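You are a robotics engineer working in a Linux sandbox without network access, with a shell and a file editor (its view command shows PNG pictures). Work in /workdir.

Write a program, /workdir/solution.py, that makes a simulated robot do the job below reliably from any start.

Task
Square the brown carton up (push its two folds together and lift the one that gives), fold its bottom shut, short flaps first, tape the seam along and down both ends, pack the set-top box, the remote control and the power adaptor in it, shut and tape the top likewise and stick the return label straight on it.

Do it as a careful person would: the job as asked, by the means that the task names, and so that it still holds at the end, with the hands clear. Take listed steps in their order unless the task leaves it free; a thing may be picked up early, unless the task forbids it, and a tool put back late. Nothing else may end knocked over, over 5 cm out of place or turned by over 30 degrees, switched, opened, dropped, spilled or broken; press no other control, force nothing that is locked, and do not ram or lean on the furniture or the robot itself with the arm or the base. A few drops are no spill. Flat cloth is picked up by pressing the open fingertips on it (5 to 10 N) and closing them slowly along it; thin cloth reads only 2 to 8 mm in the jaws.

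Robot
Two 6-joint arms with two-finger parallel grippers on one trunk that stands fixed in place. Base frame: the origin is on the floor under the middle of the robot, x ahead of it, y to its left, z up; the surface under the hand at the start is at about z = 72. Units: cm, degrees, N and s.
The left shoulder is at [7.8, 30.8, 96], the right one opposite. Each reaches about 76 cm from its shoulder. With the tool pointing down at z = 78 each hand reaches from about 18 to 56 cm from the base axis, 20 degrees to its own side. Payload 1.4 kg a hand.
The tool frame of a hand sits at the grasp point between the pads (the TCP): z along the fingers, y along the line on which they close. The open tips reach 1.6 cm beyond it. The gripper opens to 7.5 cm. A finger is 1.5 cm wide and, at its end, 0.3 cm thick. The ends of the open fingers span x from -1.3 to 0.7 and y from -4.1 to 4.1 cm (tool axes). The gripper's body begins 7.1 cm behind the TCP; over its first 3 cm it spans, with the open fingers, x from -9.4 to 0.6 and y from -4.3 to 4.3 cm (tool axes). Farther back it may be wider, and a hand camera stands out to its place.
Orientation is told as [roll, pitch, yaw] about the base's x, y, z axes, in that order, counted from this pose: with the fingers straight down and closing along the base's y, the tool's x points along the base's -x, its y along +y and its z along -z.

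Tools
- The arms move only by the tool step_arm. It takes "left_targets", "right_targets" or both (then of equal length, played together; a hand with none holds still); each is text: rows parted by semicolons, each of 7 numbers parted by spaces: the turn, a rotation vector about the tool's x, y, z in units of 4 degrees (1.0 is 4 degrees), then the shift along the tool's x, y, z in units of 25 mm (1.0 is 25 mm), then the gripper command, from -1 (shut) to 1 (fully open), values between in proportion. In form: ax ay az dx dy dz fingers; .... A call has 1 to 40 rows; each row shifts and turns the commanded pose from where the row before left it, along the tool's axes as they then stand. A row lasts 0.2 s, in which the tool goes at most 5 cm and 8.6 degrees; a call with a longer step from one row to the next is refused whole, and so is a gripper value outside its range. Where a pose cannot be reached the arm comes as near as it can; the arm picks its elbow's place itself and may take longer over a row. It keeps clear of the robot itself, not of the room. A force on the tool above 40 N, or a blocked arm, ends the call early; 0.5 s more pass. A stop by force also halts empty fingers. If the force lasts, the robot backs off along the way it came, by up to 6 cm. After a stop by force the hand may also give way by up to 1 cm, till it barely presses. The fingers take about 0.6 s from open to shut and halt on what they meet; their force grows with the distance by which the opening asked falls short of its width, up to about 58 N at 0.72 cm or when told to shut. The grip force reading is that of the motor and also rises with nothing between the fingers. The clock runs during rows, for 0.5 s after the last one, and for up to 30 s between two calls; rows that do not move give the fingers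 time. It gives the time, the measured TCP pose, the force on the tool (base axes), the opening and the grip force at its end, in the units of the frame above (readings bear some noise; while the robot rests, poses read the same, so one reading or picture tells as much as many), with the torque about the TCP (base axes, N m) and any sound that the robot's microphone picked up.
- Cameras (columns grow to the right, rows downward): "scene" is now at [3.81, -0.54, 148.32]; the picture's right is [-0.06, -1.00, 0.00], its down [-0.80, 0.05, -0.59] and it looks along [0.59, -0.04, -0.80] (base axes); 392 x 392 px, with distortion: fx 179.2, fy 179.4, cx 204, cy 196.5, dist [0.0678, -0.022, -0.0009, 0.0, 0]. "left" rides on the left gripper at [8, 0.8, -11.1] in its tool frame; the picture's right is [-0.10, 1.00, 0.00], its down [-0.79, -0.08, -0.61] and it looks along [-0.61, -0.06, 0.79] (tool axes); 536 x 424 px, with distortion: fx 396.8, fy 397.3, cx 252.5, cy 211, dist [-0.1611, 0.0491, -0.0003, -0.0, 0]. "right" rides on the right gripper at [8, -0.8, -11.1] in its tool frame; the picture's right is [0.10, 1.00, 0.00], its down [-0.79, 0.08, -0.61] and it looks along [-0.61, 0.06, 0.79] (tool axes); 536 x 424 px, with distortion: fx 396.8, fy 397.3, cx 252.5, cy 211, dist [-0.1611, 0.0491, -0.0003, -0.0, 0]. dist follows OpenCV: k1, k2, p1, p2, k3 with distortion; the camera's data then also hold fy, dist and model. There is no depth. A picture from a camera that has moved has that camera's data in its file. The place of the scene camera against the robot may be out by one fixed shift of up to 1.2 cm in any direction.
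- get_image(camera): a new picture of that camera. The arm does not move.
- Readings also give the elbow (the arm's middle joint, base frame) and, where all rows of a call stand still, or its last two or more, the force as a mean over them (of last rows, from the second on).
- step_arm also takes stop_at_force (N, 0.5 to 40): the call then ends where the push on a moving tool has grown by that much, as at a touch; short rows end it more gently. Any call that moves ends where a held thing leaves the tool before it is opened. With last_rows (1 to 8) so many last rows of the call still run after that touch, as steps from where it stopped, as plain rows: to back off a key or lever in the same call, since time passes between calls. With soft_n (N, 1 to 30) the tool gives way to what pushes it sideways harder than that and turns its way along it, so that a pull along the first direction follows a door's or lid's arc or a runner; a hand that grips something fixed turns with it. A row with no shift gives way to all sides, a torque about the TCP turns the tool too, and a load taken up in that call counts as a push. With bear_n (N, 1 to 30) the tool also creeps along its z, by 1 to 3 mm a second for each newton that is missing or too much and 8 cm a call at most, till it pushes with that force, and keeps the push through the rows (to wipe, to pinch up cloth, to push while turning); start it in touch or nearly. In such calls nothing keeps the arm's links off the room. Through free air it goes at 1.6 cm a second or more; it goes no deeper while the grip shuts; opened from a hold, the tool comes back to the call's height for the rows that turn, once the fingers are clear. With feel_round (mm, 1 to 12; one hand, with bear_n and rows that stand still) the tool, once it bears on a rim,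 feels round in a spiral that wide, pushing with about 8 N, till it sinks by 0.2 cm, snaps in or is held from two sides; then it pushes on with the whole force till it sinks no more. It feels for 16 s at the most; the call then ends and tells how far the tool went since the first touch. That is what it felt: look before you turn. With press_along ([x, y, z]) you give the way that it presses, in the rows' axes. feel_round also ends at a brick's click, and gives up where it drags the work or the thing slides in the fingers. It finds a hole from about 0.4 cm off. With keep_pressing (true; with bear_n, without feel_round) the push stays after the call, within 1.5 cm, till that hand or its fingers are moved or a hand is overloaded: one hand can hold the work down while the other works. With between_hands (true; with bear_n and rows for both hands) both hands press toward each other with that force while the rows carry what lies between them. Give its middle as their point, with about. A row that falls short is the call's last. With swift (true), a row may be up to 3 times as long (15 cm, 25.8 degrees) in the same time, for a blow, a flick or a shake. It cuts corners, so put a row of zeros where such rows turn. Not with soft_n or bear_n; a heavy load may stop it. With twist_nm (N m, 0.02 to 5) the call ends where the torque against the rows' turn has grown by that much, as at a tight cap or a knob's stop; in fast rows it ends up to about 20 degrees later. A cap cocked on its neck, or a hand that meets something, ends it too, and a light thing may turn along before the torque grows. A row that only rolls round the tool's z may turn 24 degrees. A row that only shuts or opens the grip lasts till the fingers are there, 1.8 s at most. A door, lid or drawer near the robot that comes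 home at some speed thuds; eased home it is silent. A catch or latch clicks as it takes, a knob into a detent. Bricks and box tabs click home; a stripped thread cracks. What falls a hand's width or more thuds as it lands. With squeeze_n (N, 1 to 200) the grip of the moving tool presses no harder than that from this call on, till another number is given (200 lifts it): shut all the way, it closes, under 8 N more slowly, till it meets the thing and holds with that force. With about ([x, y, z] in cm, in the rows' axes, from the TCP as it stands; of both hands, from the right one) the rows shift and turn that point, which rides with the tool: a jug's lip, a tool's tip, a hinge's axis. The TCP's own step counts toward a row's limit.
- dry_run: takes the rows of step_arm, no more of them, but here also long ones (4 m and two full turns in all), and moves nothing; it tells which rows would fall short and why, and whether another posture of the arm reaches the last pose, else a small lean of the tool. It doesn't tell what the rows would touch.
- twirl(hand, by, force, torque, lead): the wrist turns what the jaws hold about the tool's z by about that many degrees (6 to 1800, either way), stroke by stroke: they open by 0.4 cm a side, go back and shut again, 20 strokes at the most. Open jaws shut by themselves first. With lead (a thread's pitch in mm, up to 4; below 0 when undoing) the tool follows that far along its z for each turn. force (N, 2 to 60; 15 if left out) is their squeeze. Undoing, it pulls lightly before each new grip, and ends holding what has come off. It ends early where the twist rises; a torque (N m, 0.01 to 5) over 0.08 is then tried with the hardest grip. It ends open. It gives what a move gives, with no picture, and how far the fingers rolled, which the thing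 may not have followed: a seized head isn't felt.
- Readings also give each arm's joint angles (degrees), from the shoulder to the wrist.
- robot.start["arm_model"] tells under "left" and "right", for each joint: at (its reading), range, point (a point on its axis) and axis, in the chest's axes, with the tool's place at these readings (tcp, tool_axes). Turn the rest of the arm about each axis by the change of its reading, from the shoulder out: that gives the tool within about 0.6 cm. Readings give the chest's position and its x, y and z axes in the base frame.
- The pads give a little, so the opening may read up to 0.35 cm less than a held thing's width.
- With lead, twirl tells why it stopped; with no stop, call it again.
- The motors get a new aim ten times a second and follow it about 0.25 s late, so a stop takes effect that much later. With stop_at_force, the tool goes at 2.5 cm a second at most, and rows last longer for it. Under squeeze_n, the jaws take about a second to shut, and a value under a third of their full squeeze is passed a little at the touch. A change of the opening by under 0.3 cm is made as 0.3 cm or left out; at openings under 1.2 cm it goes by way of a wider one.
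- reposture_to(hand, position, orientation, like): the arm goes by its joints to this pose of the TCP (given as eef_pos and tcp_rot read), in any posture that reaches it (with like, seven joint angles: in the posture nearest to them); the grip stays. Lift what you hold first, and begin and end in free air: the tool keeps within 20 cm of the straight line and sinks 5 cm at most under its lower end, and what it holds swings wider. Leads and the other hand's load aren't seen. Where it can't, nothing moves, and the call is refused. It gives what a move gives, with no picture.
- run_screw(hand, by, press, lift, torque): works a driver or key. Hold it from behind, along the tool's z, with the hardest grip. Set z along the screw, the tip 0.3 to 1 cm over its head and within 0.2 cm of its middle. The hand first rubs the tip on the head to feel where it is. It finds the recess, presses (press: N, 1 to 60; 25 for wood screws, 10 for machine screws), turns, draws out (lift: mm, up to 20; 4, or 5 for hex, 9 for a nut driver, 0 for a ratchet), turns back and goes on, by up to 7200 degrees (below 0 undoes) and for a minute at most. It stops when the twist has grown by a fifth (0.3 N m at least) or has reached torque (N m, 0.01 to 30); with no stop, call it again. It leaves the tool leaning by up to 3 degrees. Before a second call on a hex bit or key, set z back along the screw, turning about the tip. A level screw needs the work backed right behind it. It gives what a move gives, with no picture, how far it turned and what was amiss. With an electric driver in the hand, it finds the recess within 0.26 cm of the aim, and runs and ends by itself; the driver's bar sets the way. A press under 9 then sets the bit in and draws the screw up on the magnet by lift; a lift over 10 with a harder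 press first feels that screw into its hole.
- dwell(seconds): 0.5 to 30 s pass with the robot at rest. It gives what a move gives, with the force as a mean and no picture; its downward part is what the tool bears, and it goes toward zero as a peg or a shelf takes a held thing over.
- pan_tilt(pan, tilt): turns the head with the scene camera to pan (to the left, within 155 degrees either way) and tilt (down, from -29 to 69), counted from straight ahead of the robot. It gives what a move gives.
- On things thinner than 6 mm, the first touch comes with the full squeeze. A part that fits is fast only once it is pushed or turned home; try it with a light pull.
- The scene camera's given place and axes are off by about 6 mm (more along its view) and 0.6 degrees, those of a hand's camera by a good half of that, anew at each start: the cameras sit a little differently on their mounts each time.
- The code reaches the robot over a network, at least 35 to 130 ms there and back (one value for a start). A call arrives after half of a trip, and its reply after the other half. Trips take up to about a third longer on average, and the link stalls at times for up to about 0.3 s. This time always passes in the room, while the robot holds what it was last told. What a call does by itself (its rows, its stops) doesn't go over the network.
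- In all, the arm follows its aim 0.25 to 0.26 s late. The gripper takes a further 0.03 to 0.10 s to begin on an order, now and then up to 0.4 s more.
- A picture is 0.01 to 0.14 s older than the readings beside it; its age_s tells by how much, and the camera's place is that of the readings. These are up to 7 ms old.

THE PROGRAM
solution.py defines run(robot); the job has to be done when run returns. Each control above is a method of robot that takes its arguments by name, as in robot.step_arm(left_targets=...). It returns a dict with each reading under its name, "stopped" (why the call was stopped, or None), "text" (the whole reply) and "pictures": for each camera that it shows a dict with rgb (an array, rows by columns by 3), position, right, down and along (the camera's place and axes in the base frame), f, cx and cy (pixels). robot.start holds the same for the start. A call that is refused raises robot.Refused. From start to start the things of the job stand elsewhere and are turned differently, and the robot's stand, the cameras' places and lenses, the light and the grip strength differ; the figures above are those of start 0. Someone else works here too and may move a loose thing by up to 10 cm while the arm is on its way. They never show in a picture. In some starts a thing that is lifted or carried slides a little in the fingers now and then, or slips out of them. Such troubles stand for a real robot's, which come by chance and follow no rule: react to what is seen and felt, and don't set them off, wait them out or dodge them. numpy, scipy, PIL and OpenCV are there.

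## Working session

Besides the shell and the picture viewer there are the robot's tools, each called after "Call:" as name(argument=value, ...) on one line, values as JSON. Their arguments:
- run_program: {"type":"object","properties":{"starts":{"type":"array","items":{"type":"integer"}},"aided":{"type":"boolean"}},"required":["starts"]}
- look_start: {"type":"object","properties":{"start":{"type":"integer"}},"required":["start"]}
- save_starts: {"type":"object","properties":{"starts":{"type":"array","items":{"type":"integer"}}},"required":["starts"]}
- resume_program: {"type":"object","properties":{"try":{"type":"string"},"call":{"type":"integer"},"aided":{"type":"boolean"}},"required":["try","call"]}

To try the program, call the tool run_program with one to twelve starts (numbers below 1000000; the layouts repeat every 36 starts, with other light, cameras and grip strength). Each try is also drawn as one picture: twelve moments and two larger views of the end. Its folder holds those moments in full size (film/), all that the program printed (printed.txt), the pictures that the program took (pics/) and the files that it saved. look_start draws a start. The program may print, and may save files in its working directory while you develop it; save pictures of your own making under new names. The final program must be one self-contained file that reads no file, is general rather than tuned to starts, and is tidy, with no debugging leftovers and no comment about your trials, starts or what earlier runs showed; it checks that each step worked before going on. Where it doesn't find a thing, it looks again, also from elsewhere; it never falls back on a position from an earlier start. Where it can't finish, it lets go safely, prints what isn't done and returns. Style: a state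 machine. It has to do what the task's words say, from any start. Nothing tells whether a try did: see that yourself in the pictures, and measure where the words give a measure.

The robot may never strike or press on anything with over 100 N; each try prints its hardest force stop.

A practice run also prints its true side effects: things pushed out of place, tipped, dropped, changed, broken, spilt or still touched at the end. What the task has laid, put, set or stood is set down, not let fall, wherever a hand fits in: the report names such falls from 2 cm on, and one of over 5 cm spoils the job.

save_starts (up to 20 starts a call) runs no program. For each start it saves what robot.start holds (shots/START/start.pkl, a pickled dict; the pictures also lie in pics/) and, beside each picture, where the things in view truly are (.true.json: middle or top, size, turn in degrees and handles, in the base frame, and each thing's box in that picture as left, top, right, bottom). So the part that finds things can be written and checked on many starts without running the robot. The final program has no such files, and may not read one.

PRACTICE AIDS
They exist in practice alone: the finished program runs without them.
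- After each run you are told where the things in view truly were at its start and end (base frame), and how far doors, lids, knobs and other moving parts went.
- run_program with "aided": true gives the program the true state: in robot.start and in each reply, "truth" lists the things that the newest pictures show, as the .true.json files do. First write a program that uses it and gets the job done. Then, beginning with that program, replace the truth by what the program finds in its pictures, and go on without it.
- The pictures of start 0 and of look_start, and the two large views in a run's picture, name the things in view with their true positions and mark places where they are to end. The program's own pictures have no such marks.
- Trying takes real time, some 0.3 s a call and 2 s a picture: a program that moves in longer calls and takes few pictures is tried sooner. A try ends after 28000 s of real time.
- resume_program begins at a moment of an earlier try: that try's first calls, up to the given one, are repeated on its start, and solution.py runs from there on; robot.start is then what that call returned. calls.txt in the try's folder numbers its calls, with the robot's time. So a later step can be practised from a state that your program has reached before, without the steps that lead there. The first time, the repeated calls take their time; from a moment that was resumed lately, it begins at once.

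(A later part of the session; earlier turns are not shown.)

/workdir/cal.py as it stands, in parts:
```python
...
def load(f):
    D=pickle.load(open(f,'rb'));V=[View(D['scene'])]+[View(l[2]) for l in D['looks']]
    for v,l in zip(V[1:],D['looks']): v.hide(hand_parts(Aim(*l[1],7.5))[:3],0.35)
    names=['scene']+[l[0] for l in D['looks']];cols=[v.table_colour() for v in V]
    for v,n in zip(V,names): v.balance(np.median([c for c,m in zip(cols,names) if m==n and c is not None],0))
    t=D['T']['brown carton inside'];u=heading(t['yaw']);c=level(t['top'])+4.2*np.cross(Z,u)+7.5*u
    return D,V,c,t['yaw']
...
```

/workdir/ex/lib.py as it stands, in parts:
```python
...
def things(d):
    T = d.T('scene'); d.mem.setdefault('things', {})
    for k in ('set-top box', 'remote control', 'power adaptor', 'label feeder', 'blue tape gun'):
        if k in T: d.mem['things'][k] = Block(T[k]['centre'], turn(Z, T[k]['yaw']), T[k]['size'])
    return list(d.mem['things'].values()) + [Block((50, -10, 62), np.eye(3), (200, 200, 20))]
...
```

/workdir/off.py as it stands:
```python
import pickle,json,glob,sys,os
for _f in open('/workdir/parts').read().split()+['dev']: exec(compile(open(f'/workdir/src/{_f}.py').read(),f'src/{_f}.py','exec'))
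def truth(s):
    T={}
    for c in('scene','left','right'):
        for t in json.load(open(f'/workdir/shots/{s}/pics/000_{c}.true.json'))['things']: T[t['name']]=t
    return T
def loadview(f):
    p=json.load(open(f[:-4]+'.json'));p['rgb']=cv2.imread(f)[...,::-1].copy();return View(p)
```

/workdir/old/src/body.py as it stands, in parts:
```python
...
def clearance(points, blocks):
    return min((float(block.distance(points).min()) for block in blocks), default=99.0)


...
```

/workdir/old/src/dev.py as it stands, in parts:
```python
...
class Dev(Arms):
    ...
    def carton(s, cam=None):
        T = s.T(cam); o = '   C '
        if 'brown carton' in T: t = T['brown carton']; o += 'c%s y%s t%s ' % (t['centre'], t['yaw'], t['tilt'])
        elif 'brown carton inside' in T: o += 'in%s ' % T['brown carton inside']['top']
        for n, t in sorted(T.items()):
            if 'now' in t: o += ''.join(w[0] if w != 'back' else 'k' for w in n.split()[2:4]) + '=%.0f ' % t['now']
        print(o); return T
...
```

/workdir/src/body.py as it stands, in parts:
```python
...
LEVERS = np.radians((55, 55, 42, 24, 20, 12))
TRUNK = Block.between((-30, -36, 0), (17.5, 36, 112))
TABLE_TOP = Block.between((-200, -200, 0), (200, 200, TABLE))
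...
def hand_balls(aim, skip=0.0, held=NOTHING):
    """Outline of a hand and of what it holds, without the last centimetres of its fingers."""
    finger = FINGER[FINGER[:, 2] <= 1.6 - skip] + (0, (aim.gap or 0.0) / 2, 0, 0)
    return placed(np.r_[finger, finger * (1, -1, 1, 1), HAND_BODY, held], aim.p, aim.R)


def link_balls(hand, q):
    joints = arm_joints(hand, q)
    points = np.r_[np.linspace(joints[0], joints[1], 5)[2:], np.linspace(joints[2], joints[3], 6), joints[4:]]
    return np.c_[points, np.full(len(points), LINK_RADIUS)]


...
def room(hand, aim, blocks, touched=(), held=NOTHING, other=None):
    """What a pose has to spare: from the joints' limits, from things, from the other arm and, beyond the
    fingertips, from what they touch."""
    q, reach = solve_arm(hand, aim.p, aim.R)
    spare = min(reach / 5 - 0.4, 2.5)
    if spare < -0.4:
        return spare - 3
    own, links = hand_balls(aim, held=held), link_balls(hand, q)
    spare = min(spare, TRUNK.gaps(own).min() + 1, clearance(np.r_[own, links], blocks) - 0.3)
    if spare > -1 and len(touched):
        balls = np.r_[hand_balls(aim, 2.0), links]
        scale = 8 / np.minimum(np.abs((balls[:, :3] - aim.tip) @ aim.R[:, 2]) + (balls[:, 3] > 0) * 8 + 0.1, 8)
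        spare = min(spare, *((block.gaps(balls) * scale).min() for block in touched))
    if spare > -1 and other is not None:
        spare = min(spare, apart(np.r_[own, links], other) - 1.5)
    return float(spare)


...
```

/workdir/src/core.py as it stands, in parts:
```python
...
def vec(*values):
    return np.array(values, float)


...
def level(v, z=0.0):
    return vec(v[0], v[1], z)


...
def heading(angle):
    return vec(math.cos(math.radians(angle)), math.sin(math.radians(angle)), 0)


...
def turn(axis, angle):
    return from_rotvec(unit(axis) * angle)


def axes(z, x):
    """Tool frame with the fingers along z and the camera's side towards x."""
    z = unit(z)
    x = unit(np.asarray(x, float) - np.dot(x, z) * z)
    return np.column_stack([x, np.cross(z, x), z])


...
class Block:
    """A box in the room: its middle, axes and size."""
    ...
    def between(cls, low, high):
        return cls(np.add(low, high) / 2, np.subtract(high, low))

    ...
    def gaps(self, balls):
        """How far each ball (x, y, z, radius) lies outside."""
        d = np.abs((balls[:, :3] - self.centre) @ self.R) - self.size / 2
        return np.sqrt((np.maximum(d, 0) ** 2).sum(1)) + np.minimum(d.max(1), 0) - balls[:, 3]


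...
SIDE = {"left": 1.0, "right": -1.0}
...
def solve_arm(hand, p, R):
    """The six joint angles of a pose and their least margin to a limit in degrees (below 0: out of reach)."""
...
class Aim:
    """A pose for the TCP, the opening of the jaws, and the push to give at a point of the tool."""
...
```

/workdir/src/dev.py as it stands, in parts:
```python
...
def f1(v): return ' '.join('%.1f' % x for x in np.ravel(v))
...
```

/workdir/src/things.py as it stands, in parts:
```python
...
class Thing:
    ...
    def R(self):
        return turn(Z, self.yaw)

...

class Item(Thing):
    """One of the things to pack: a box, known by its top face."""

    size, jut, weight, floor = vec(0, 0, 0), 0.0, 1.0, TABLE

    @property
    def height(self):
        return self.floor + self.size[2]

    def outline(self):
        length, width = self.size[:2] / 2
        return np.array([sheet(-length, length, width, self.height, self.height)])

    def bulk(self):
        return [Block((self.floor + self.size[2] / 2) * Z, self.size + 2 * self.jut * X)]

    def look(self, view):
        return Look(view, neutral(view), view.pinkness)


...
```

View /workdir/v/a.png

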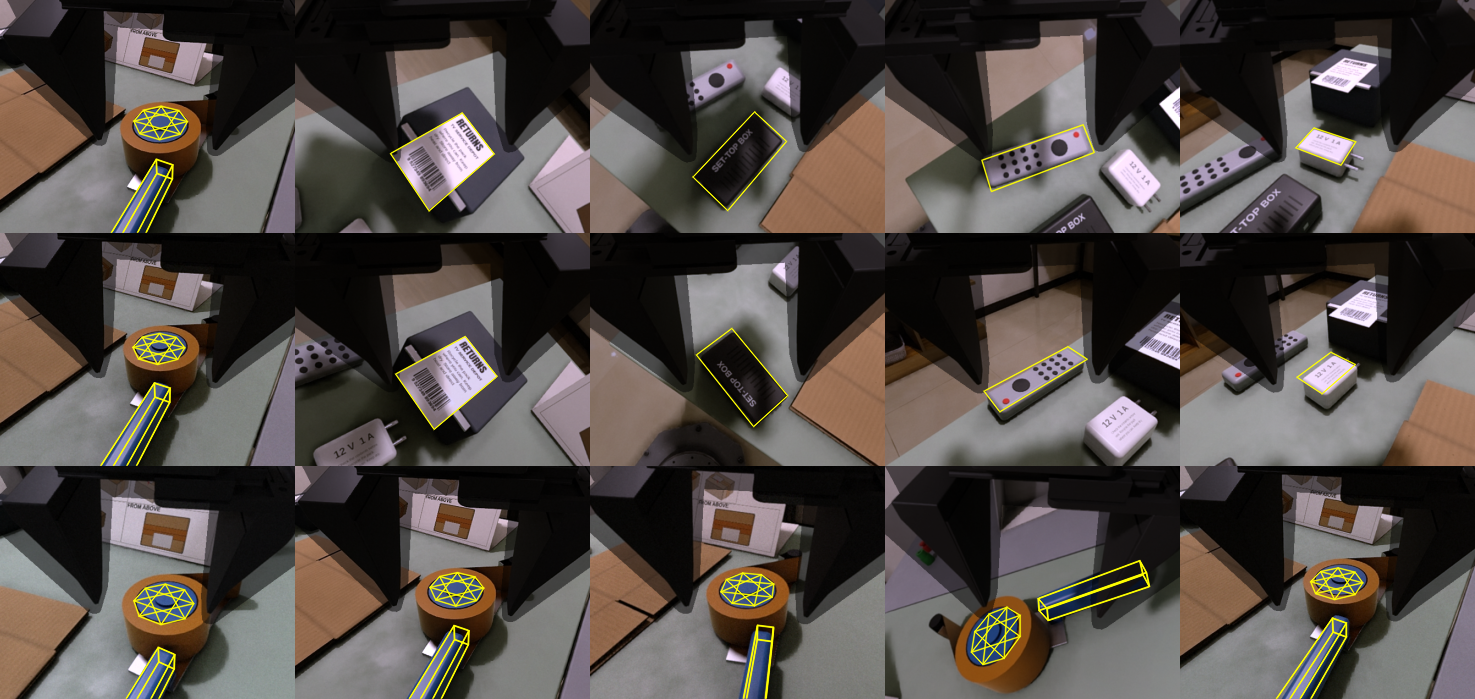

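```bash
cd /workdir && python - <<'E'
s=open('src/things.py').read()
a=s.index('class Item')
s=s[:a]+'''class Carton(Card):
    """The squared carton. Its x runs along the seams; each tumble takes it a quarter turn away from the robot.

    The flaps of the end that is up, or comes up next, are told in the order -x, +x, near, far: 0 is open, 90 shut."""

    LENGTH, WIDTH, DEPTH, SHORT_FLAP, LONG_FLAP = 22.1, 15.6, 9.6, 7.1, 7.6
    MIDDLES = (79.8, 84.45, 79.8, 77.15)
    OUTWARD = (-X, X, Y, -Y)

    def __init__(self, at, yaw):
        super().__init__(at, yaw)
        self.tumbles, self.skew, self.flaps, self.spread = 0, 0.0, np.zeros(4), (2.0, 2.0, 6.0, 12.0)

    yaws = property(lambda self: self.yaw + np.arange(-40, 41, 5.0))
    height = property(lambda self: self.MIDDLES[self.tumbles])
    centre = property(lambda self: level(self.at, self.height))
    rim = property(lambda self: self.centre + self.DEPTH / 2 * Z)
    along = property(lambda self: heading(self.yaw))
    away = property(lambda self: heading(self.yaw - 90))

    def shifted(self, numbers):
        other = super().shifted(numbers)
        if len(numbers) > 3 and self.tumbles == 0:
            other.skew = self.skew + numbers[3]
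        return other

    def but(self, **changes):
        other = copy.copy(self)
        other.__dict__.update(changes)
        return other

    def outline(self):
        half, faces = vec(self.LENGTH, self.WIDTH, self.DEPTH) / 2, []
        for k, out in enumerate(self.OUTWARD):
            edge, side = half * out, half * np.cross(Z, out)
            faces.append([edge - side - half * Z, edge + side - half * Z, edge + side + half * Z, edge - side + half * Z])
            for up, angle in ((Z, self.flaps[k]), (-Z, 0 if self.tumbles < 2 else 90)):
                cos, sin, _ = heading(angle)
                hinge, flap = edge + half * up + 0.2 * sin * up, (self.SHORT_FLAP if k < 2 else self.LONG_FLAP) * (cos * up - sin * out)
                faces.append([hinge - side, hinge + side, hinge + side + flap, hinge - side + flap])
        faces = np.array(faces) @ turn(X, -90 * (1 - self.tumbles % 2)).T
        cos, sin, _ = heading(self.skew)
        return faces @ np.array([X, Y, (sin, 0, cos)]) + (self.height - half[1] * (1 - cos)) * Z

    def bulk(self):
        corners = self.outline().reshape(-1, 3)
        return [Block.between(corners.min(0), corners.max(0))]

    def hinge(self, k):
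        """The middle of a flap's hinge, the way out over its wall, and the flap's length."""
        out = self.R @ self.OUTWARD[k]
        return self.rim + out * (self.LENGTH if k < 2 else self.WIDTH) / 2, out, self.SHORT_FLAP if k < 2 else self.LONG_FLAP


'''+s[a:]
open('src/things.py','w').write(s)
E
python - <<'E'
from fake import *
ROLLER = vec(14.15, -5.1, 0)
GRASP = axes(-Z + math.tan(math.radians(15)) * X, X)
def gun_aim(p, t, th, push=(0, 0, 0), ga=-5.0, dz=-0.3):
    th = math.radians(th); a = -(Z * math.cos(th) + t * math.sin(th)); b = -(t * math.cos(th) - Z * math.sin(th))
    G = np.column_stack([a, b, np.cross(a, b)]); R = G @ GRASP; o = G @ (vec(ga, -1.7, dz) - ROLLER)
    return Aim(p + o, R, 2, push, at=-R.T @ o)
way=((-15,0,-10),(-12.4,6.3,-10),(1,6.3,0),(10.8,6.3,22),(12.4,4.5,45),(12.4,0,47),(15,.5,37),(15,9,30))
for psi in (110,120,130,140):
    print('psi',psi,' y=',list(range(0,-37,-4)))
    for x in range(36,57,4):
        o='%d '%x
        for y in range(0,-37,-4):
            t=heading(psi);m=[[room('right',gun_aim(vec(x,y,cz)+s*t+z*Z,t,th),[]) for s,z,th in way] for cz in (84.45,77.15)]
            o+=' %5.1f(%d)%5.1f(%d)'%(min(m[0]),np.argmin(m[0]),min(m[1]),np.argmin(m[1]))
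        print(o.replace(' -','-').replace('  ',' '))
E
```

```text
psi 110  y= [0, -4, -8, -12, -16, -20, -24, -28, -32, -36]
36 -8.8(5)-8.8(5) -8.8(5)-8.8(5) -8.8(5)-8.8(5) -8.8(5)-8.8(5) -8.8(5)-8.8(5) -8.8(5)-8.8(5) -8.8(5)-8.8(5) -8.8(5)-8.8(5) -8.8(5)-8.8(5) -8.8(5)-8.8(5)
40 -4.8(5)-4.8(5) -4.8(5)-4.8(5) -4.8(5)-4.8(5) -4.8(5)-4.8(5) -4.8(5)-4.8(5) -4.8(5)-4.8(5) -4.8(5)-4.8(5) -4.8(5)-4.8(5) -4.8(5)-4.8(5) -4.8(5)-4.8(5)
44 -0.8(5)-0.8(5) -0.8(5)-0.8(5) -0.8(5)-0.8(5) -0.8(5)-0.8(5) -0.8(5)-0.8(5) -0.8(5)-0.8(5) -0.8(5)-0.8(5) -0.8(5)-0.8(5) -0.8(5)-0.8(5) -0.8(5)-0.8(5)
48  0.1(7) 2.5(0)  2.5(0) 2.5(0)  2.5(0) 2.5(0)  2.5(0) 2.5(0)  2.5(0) 2.5(0)  2.5(0) 2.5(0)  2.5(0) 2.5(0)  2.5(0) 2.5(0)  2.5(0) 2.5(0)  2.5(0) 2.5(0)
52 -4.4(7) 2.4(4)  2.4(7) 2.5(0)  2.5(0) 2.5(0)  2.5(0) 2.5(0)  2.5(0) 2.5(0)  2.5(0) 2.5(0)  2.5(0) 2.5(0)  2.5(0) 2.5(0)  2.5(0) 2.5(0)  2.5(0) 2.5(0)
56 -6.1(7) 0.5(7)  0.6(7) 2.5(0)  2.5(0) 2.5(0)  2.5(0) 2.5(0)  2.5(0) 2.5(0)  2.5(0) 2.5(0)  2.5(0) 2.5(0)  2.5(0) 2.5(0)  2.5(0) 2.5(0)  0.8(1) 2.5(0)
psi 120  y= [0, -4, -8, -12, -16, -20, -24, -28, -32, -36]
36 -8.9(5)-12.5(5) -8.9(5)-12.5(5) -8.9(5)-12.5(5) -8.9(5)-12.5(5) -8.9(5)-12.5(5) -8.9(5)-12.5(5) -8.9(5)-12.5(5) -8.9(5)-12.5(5) -8.9(5)-12.5(5) -8.9(5)-11.8(6)
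40 -8.5(5)-8.5(5) -8.5(5)-8.5(5) -8.5(5)-8.5(5) -8.5(5)-8.5(5) -8.5(5)-8.5(5) -8.5(5)-8.5(5) -8.5(5)-8.5(5) -8.5(5)-8.5(5) -8.5(5)-8.5(5) -8.5(5)-8.1(4)
44 -4.5(5)-4.5(5) -4.5(5)-4.5(5) -4.5(5)-4.5(5) -4.5(5)-4.5(5) -4.5(5)-4.5(5) -4.5(5)-4.5(5) -4.5(5)-4.5(5) -4.5(5)-4.5(5) -4.5(5)-4.5(5) -4.5(5)-4.1(4)
48 -0.5(5)-0.5(5) -0.5(5)-0.5(5) -0.5(5)-0.5(5) -0.5(5)-0.5(5) -0.5(5)-0.5(5) -0.5(5)-0.5(5) -0.5(5)-0.5(5) -0.5(5)-0.5(5) -0.5(5)-0.5(5) -0.5(5)-0.5(5)
52  2.5(0) 2.5(0)  2.5(0) 2.5(0)  2.5(0) 2.5(0)  2.5(0) 2.5(0)  2.5(0) 2.5(0)  2.5(0) 2.5(0)  2.5(0) 2.5(0)  2.5(0) 2.5(0)  1.6(1) 2.5(0) -4.2(1) 1.9(5)
56  2.5(0) 2.5(0)  2.5(0) 2.5(0)  2.5(0) 2.5(0)  2.5(0) 2.5(0)  2.5(0) 2.5(0)  2.5(0) 2.5(0)  2.5(0) 2.5(0)  0.6(1) 2.5(0) -4.7(1) 1.5(0) -7.3(1)-4.4(0)
psi 130  y= [0, -4, -8, -12, -16, -20, -24, -28, -32, -36]
36 -9.6(5)-15.3(5) -9.6(5)-15.3(5) -9.6(5)-15.3(5) -9.6(5)-15.3(5) -9.6(5)-15.3(5) -9.6(5)-15.3(5) -9.6(5)-15.3(5) -9.6(5)-15.3(5) -9.6(5)-12.9(6) -9.6(5)-12.9(6)
40 -8.9(5)-11.3(5) -8.9(5)-11.3(5) -8.9(5)-11.3(5) -8.9(5)-11.3(5) -8.9(5)-11.3(5) -8.9(5)-11.3(5) -8.9(5)-11.3(5) -8.9(5)-10.8(4) -8.9(5)-10.8(4) -8.9(5)-10.8(4)
44 -7.3(5)-7.3(5) -7.3(5)-7.3(5) -7.3(5)-7.3(5) -7.3(5)-7.3(5) -7.3(5)-7.3(5) -7.3(5)-7.3(5) -7.3(5)-7.3(5) -7.3(5)-7.3(5) -7.3(5)-6.8(4) -7.3(5)-6.8(4)
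48 -3.3(5)-3.3(5) -3.3(5)-3.3(5) -3.3(5)-3.3(5) -3.3(5)-3.3(5) -3.3(5)-3.3(5) -3.3(5)-3.3(5) -3.3(5)-3.3(5) -3.3(5)-3.3(5) -3.6(1)-3.6(5) -7.0(1)-4.6(5)
52  0.7(5) 0.7(5)  0.7(5) 0.7(5)  0.7(5) 0.7(5)  0.7(5) 0.7(5)  0.7(5) 0.7(5)  0.7(5) 0.7(5)  0.7(5) 0.7(5) -4.0(1) 0.7(5) -6.6(1)-3.5(0) -9.7(1)-6.8(0)
56  2.4(1) 2.5(0)  2.5(1) 2.5(0)  2.2(1) 2.5(0)  1.6(1) 2.5(0)  0.6(1) 2.5(0) -3.7(1) 2.5(0) -5.4(1) 0.7(0) -7.5(1)-4.6(0)-10.0(1)-7.2(0)-12.8(1)-10.2(0)
psi 140  y= [0, -4, -8, -12, -16, -20, -24, -28, -32, -36]
36 -10.1(5)-16.2(5)-10.1(5)-16.2(5)-10.1(5)-16.2(5)-10.1(5)-16.2(5)-10.1(5)-16.2(5)-10.1(5)-16.2(5)-10.1(5)-13.2(6)-10.1(5)-13.2(6)-10.1(5)-11.8(4)-10.5(4)-13.3(5)
40 -9.6(5)-13.2(5) -9.6(5)-13.2(5) -9.6(5)-13.2(5) -9.6(5)-13.2(5) -9.6(5)-13.2(5) -9.6(5)-13.2(5) -9.6(5)-12.2(6) -9.6(5)-11.1(4) -9.6(5)-6.7(5) -9.0(1)-12.2(5)
44 -8.9(5)-9.2(5) -8.9(5)-9.2(5) -8.9(5)-9.2(5) -8.9(5)-9.2(5) -8.9(5)-9.2(5) -8.9(5)-9.2(5) -8.9(5)-8.6(4) -8.9(5)-8.6(4) -8.9(5)-8.6(4)-11.0(1)-8.4(5)
48 -5.2(5)-5.2(5) -5.2(5)-5.2(5) -5.2(5)-5.2(5) -5.2(5)-5.2(5) -5.2(5)-5.2(5) -5.2(5)-5.2(5) -5.2(5)-5.2(5) -6.2(1)-4.6(4) -9.5(1)-6.3(0)-13.3(1)-10.4(0)
52 -1.2(5)-1.2(5) -1.2(5)-1.2(5) -1.2(5)-1.2(5) -1.2(5)-1.2(5) -3.4(1)-1.2(5) -5.0(1)-1.2(5) -7.0(1)-3.9(0) -9.5(1)-6.5(0)-12.5(1)-9.7(0)-16.0(1)-13.3(0)
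56 -5.6(1) 0.7(0) -5.5(1) 0.7(0) -5.8(1) 0.3(0) -6.4(1)-3.4(0) -7.5(1)-4.5(0) -8.9(1)-6.1(0)-10.7(1)-8.0(0)-13.0(1)-10.4(0)-15.8(0)-13.3(0)-19.1(0)-16.6(0)
```

```bash
cd /workdir && python - <<'E'
from fake import *
import collections
K=pickle.load(open('runs/038_start14/k.pkl','rb'))
print(collections.Counter(''.join(c for c in k[3][:150] if not c.isdigit()) for k in K).most_common(5))
rows=[]
for h,p,R,txt in K:
    b=hand_balls(Aim(p,R,7.5));l=link_balls(h,solve_arm(h,p,R)[0]);i=(b[:,0]-b[:,3]).argmin()
    rows.append((b[i,0]-b[i,3],b[i,1]*SIDE[h],b[i,2],'short' in txt and 'no row' not in txt.lower(),txt))
print(K[0][3]);bad=[r for r in rows if 'robot' in r[4] or 'itself' in r[4]];print(len(bad),bad[0][4] if bad else '')
for z0 in range(72,120,6):
    a=[r[0] for r in bad if z0<=r[2]<z0+6];g=[r[0] for r in rows if r not in bad and z0<=r[2]<z0+6]
    print(z0,'bad max',f1(sorted(a)[-5:]),len(a),'| good min',f1(sorted(g)[:5]),len(g))
E
```

```text
[('every row is in reach', 579), ("right hand would fall short: row  (row : the arm would meet the robot's body; short by . cm and . degrees; no clear posture reaches the last pos", 25), ("left hand would fall short: row  (row : the arm would meet the robot's body; short by . cm and . degrees; no clear posture reaches the last pose", 25), ("left hand would fall short: row  (row : the arm would meet the robot's body; short by . cm and . degrees; no clear posture reaches the last po", 21), ("right hand would fall short: row  (row : the arm would meet the robot's body; short by . cm and . degrees; no clear posture reaches the last p", 16)]
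every row is in reach
121 left hand would fall short: row 1 (row 1: the arm would meet the robot's body; short by 15.6 cm and 17.0 degrees; another posture of the arm reaches the last pose)
72 bad max 7.4 9.1 9.8 16.1 17.4 7 | good min 16.7 18.1 18.2 18.3 18.4 15
78 bad max 15.5 15.6 15.7 15.7 16.3 42 | good min 17.0 17.4 17.9 18.3 18.4 57
84 bad max 12.8 13.1 14.8 15.0 15.5 46 | good min 8.9 9.1 9.4 9.7 10.7 114
90 bad max 9.6 11.3 12.0 14.7 15.3 19 | good min 4.5 4.7 5.7 6.2 6.8 163
96 bad max 3.3 9.1 11.8 12.6 4 | good min 3.0 4.1 5.0 6.8 6.9 136
102 bad max 3.7 4.2 8.6 3 | good min 3.0 5.1 5.2 5.5 5.8 87
108 bad max  0 | good min 5.7 11.9 13.5 15.6 18.7 7
114 bad max  0 | good min  0
```

```bash
cd /workdir && python - <<'E'
from fake import *
K=pickle.load(open('runs/038_start14/k.pkl','rb'))
D=[(h,hand_balls(Aim(p,R,7.5)),link_balls(h,solve_arm(h,p,R)[0]),"robot's body" in txt,txt,p) for h,p,R,txt in K]
res=[]
for xm in np.arange(12,19,1.):
  for zt in np.arange(80,95,1.):
    B=Block.between((-30,-60,0),(xm,60,zt));g=np.array([B.gaps(d[1]).min() for d in D]);bad=np.array([d[3] for d in D])
    for th in (0,1,2,3): res.append((((g<th)!=bad).sum(),((g>=th)&bad).sum(),xm,zt,th))
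print(sorted(res)[:8])
_,_,xm,zt,th=min(res);B=Block.between((-30,-60,0),(xm,60,zt))
for d in D:
    g=B.gaps(d[1]).min()
    if d[3] and g>=th: print(d[0],f1(d[5]),'%.1f'%g,f1(d[1][d[1][:,0].argmin()]),d[4][60:170])
E
```

```text
[(np.int64(23), np.int64(18), np.float64(14.0), np.float64(82.0), 3), (np.int64(24), np.int64(20), np.float64(16.0), np.float64(85.0), 0), (np.int64(24), np.int64(21), np.float64(14.0), np.float64(83.0), 2), (np.int64(25), np.int64(15), np.float64(16.0), np.float64(84.0), 1), (np.int64(25), np.int64(15), np.float64(17.0), np.float64(85.0), 0), (np.int64(25), np.int64(16), np.float64(15.0), np.float64(83.0), 2), (np.int64(25), np.int64(21), np.float64(15.0), np.float64(84.0), 1), (np.int64(26), np.int64(18), np.float64(16.0), np.float64(86.0), 0)]
right 26.2 -28.7 93.7 7.6 11.2 -24.2 90.8 0.0 t the robot's body; short by 6.3 cm and 27.0 degrees; another posture of the arm reaches the last pose)
right 23.9 -18.0 84.8 3.7 8.4 -18.3 88.1 0.0 t the robot's body; short by 12.3 cm and 26.0 degrees; another posture of the arm reaches the last pose)
left 18.5 -13.9 82.6 3.2 5.3 -15.8 91.2 0.0  the robot's body; short by 1.4 cm and 0.0 degrees; no clear posture reaches the last pose from here; it does 
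right 20.7 -10.7 92.0 8.2 5.0 -13.3 91.8 0.0 t the robot's body; short by 17.3 cm and 27.0 degrees; another posture of the arm reaches the last pose)
left 18.9 -29.4 82.2 3.1 6.7 -25.3 91.4 0.0  the robot's body; short by 2.4 cm and 1.0 degrees; no clear posture reaches the last pose from here; it does 
right 21.0 -29.6 89.6 7.5 9.1 -29.7 100.1 0.0 t the robot's body; short by 1.7 cm and 2.0 degrees; no clear posture reaches the last pose from here; it does
right 19.0 -23.2 97.5 12.7 3.3 -21.2 96.5 0.0 t the robot's body; short by 9.8 cm and 23.0 degrees; no clear posture reaches the last pose from here; it doe
left 20.7 29.3 87.8 6.0 4.9 28.8 90.0 0.0  the robot's body; short by 6.7 cm and 18.0 degrees; no clear posture reaches the last pose from here; it does
left 21.7 19.9 84.4 3.5 11.3 29.2 92.0 0.0  the robot's body; short by 3.4 cm and 9.0 degrees; another posture of the arm reaches the last pose)
right 18.1 -29.9 94.3 10.6 2.9 -25.5 95.9 0.0 t the robot's body; short by 7.9 cm and 23.0 degrees; no clear posture reaches the last pose from here; it doe
right 19.5 -12.9 91.9 5.7 3.9 -10.9 89.7 0.0 t the robot's body; short by 18.0 cm and 34.0 degrees; another posture of the arm reaches the last pose)
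left 24.5 26.4 93.3 9.6 8.7 26.3 94.9 0.0  the robot's body; short by 5.9 cm and 18.0 degrees; no clear posture reaches the last pose from here; it does
left 25.2 15.8 88.7 6.5 9.6 18.3 90.4 0.0  the robot's body; short by 9.9 cm and 19.0 degrees; another posture of the arm reaches the last pose)
right 31.8 -7.2 74.4 3.4 17.4 -0.6 75.7 0.0 t the robot's body; short by 13.3 cm and 18.0 degrees; another posture of the arm reaches the last pose)
right 22.9 -18.4 80.3 3.5 9.6 -22.2 88.1 0.0 t the robot's body; short by 10.4 cm and 12.0 degrees; another posture of the arm reaches the last pose)
left 21.9 23.8 96.1 9.0 6.6 23.4 92.1 0.0  the robot's body; short by 9.2 cm and 31.0 degrees; no clear posture reaches the last pose from here; it does
left 20.1 23.6 85.8 5.5 6.4 28.8 91.9 0.0  the robot's body; short by 7.3 cm and 12.0 degrees; no clear posture reaches the last pose from here; it does
right 20.5 -22.2 89.7 8.2 4.9 -20.4 92.7 0.0 t the robot's body; short by 11.2 cm and 20.0 degrees; no clear posture reaches the last pose from here; it do
```

```bash
cd /workdir && python - <<'E'
s=open('src/body.py').read()
s=s.replace('TRUNK = Block.between((-30, -36, 0), (17.5, 36, 112))','STAND = Block.between((-30, -50, 0), (16.5, 50, 85.5))\nTRUNK = [Block((0, y, 96), (27, 17, 30)) for y in (-30, 30)] + [Block((0, 0, 120), (12, 14, 80))]')
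s=s.replace("    spare = min(spare, TRUNK.gaps(own).min() + 1, clearance(np.r_[own, links], blocks) - 0.3)","    spare = min(spare, clearance(own, TRUNK), clearance(np.r_[own, links], [STAND, *blocks]) - 0.3)")
open('src/body.py','w').write(s)
E
python - <<'E'
from fake import *
K=pickle.load(open('runs/038_start14/k.pkl','rb'))
r=np.array([(room(h,Aim(p,R,7.5),[]),"robot's body" in txt) for h,p,R,txt in K]);print('missed',np.sort(r[(r[:,1]>0)&(r[:,0]>0),0]),'too strict',((r[:,1]==0)&(r[:,0]<0)).sum())
ROLLER = vec(14.15, -5.1, 0)
GRASP = axes(-Z + math.tan(math.radians(15)) * X, X)
def gun_aim(p, t, th, push=(0, 0, 0), ga=-5.0, dz=-0.3):
    th = math.radians(th); a = -(Z * math.cos(th) + t * math.sin(th)); b = -(t * math.cos(th) - Z * math.sin(th))
    G = np.column_stack([a, b, np.cross(a, b)]); R = G @ GRASP; o = G @ (vec(ga, -1.7, dz) - ROLLER)
    return Aim(p + o, R, 2, push, at=-R.T @ o)
way=((-15,0,-10),(-12.4,6.3,-10),(1,6.3,0),(10.8,6.3,22),(12.4,4.5,45),(12.4,0,47),(15,.5,37),(15,9,30))
for psi in (90,100,110,120,130):
    print('psi',psi,' y=',list(range(0,-37,-4)))
    for x in range(40,57,4):
        o='%d '%x
        for y in range(0,-37,-4):
            t=heading(psi);m=[room('right',gun_aim(vec(x,y,cz)+s*t+z*Z,t,th),[]) for cz in (84.45,77.15) for s,z,th in way]
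            o+=' %4.1f/%-2d'%(min(m),np.argmin(m))
        print(o)
E
```

```text
missed [0.6 2.5] too strict 37
psi 90  y= [0, -4, -8, -12, -16, -20, -24, -28, -32, -36]
40  -13.8/4  -8.9/4  -4.4/7   2.2/5   2.4/5   2.5/0   2.5/0   2.5/0   2.5/0   2.5/0 
44  -13.8/4  -9.2/7  -5.1/7   1.9/7   2.5/0   2.5/0   2.5/0   2.5/0   2.5/0   2.5/0 
48  -14.5/4  -10.3/7  -6.4/7   0.5/7   2.5/0   2.5/0   2.5/0   2.5/0   2.5/0   2.5/0 
52  -15.9/4  -11.9/7  -8.1/7  -4.4/7   2.1/7   2.5/0   2.5/0   2.5/0   2.5/0   2.5/0 
56  -17.7/7  -13.9/7  -10.2/7  -6.6/7  -0.3/7   2.5/0   2.5/0   2.5/0   2.5/0   2.5/0 
psi 100  y= [0, -4, -8, -12, -16, -20, -24, -28, -32, -36]
40  -6.9/7   0.2/7   2.5/0   2.5/0   2.5/0   2.5/0   2.5/0   2.5/0   2.5/0   2.5/0 
44  -7.5/7  -3.4/7   2.5/0   2.5/0   2.5/0   2.5/0   2.5/0   2.5/0   2.5/0   2.5/0 
48  -8.6/7  -4.6/7   2.3/7   2.5/0   2.5/0   2.5/0   2.5/0   2.5/0   2.5/0   2.5/0 
52  -10.1/7  -6.2/7   0.6/7   2.5/0   2.5/0   2.5/0   2.5/0   2.5/0   2.5/0   2.5/0 
56  -11.9/7  -8.1/7  -4.5/7   2.0/7   2.5/0   2.5/0   2.5/0   2.5/0   2.5/0   2.5/0 
psi 110  y= [0, -4, -8, -12, -16, -20, -24, -28, -32, -36]
40  -1.8/5  -0.9/5   2.5/0   2.5/0   2.5/0   2.5/0   2.5/0   2.5/0   2.5/0   1.2/13
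44   1.1/7   2.5/0   2.5/0   2.5/0   2.5/0   2.5/0   2.5/0   2.5/0   2.5/0   2.0/13
48   0.1/7   2.5/0   2.5/0   2.5/0   2.5/0   2.5/0   2.5/0   2.5/0   2.5/0   2.5/0 
52  -4.4/7   2.4/7   2.5/0   2.5/0   2.5/0   2.5/0   2.5/0   2.5/0   2.5/0   2.5/0 
56  -6.1/7   0.6/7   2.5/0   2.5/0   2.5/0   2.5/0   2.5/0   2.5/0   2.5/0   0.8/1 
psi 120  y= [0, -4, -8, -12, -16, -20, -24, -28, -32, -36]
40  -1.3/5   1.5/13  1.5/13  1.5/13  1.5/13  1.5/13  1.5/13  1.0/11  0.3/13 -4.2/13
44  -0.3/5   2.5/0   2.5/0   2.5/0   2.5/0   2.5/0   2.5/0   2.5/13  0.9/13 -3.5/13
48   2.5/0   2.5/0   2.5/0   2.5/0   2.5/0   2.5/0   2.5/0   2.5/0   1.9/13  0.6/13
52   2.5/0   2.5/0   2.5/0   2.5/0   2.5/0   2.5/0   2.5/0   2.5/0   1.6/1  -4.2/1 
56   2.5/0   2.5/0   2.5/0   2.5/0   2.5/0   2.5/0   2.5/0   0.6/1  -4.7/1  -7.3/1 
psi 130  y= [0, -4, -8, -12, -16, -20, -24, -28, -32, -36]
40  -1.6/5   0.2/5  -0.8/5  -0.8/5  -0.8/5  -0.8/5   0.0/11 -3.5/13 -4.8/13 -5.6/6 
44   2.0/5   2.5/0   2.5/0   2.5/0   2.5/0   2.5/0   1.5/13 -0.1/13 -4.5/13 -5.4/13
48   2.5/0   2.5/0   2.5/0   2.5/0   2.5/0   2.5/0   2.2/13  0.7/13 -3.6/1  -7.0/1 
52   2.5/0   2.5/0   2.5/0   2.5/0   2.5/0   2.5/0   1.3/1  -4.0/1  -6.6/1  -9.7/1 
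56   2.4/1   2.5/1   2.2/1   1.6/1   0.6/1  -3.7/1  -5.4/1  -7.5/1  -10.0/1  -12.8/1 
```

```bash
cd /workdir && python - <<'E'
import glob,re
fs=[f for f in sorted(glob.glob('runs/*/printed.txt')) if '(14, 8)' in open(f).read()]
print(fs)
for f in fs[-2:]:
    print(f);print(''.join(l for l in open(f) if l[0] in '(-1234567890' or l.startswith('   c'))[:2300])
E
grep -l "a135\|135 r" runs/*/printed.txt | tail -1 | xargs -I{} sh -c 'grep -A3 "135 r" {} | head -8'
```

```text
['runs/021_start14/printed.txt']
runs/021_start14/printed.txt
(3, 2) L -11.0 72.3 -30.2 -3.9 4.2 | R 26.2 72.0 -19.7 3.4 0.0 (2.0, 0)
(14, 8) L -10.6 72.4 -30.8 -14.2 4.4 | R 25.6 73.2 -18.6 12.3 -1.3 (2.0, 2)
(18, 8) L -10.5 72.4 -30.9 -19.0 5.1 | R 25.4 73.2 -18.4 18.1 -2.0 (2.0, 2)
(20, 8) L -10.5 72.5 -31.0 -19.5 3.8 | R 25.3 73.2 -18.2 18.4 -1.5 (7.2, 0)
(14, 20) L -10.6 72.4 -30.7 -11.8 4.0 | R 24.8 76.3 -18.5 12.4 -1.1 (18.9, 0)
(12, 35, 1) L -10.6 72.3 -30.0 -15.9 6.5 | R 23.3 79.6 -17.2 8.8 -0.3 (33.0, 0)
(8, 50, 3) L -9.6 72.3 -28.1 -11.3 7.0 | R 22.5 82.1 -16.6 4.2 -0.4 (45.4, 0)
(5, 70, 7) L -7.6 72.3 -25.1 -14.8 10.3 | R 22.4 84.8 -17.2 3.0 -1.8 (53.2, 2)
(4, 90, 11, 40) L -5.5 72.5 -31.0 -0.0 0.7 | R 22.4 85.9 -19.5 0.9 0.2 (65.3, 1)
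(4, 100, 12, 48) L -4.5 72.5 -39.6 -3.4 1.4 | R 21.5 86.4 -20.6 0.7 0.8 (74.5, 0)
(4, 112, 12, 52) L -4.0 72.6 -46.1 -1.4 0.2 | R 19.0 86.8 -22.3 1.3 0.7 (86.5, 0)
17.1 83.9 -18.4 1.2 4.7 (100.4, 1)
16.6 83.7 -17.3 1.5 4.1 (100.0, 0)
122 14.9 82.9 -12.8 0.9 2.8 (103.0, 0)
130 13.1 82.2 -7.8 0.6 3.7 (108.5, 0)
137 12.0 80.5 -6.2 2.4 3.6 (112.2, 0)
12.0 80.5 -6.2 2.4 3.6 (112.2, 0)

   135 r5.1 a138 F9.9 r5.2 a140 F4.3 c[48.0 -14.5 84.4] yaw-87 ut0 tip90 kb=0 fb=1 ft=2 lb=144 lt=1 lw=88 rb=140 rt=0 
    c[48.0 -14.6 84.4] yaw-88 ut0 tip90 kb=0 fb=1 ft=2 lb=87 lt=1 lw=88 rb=86 rt=0 
MARK short 57
```

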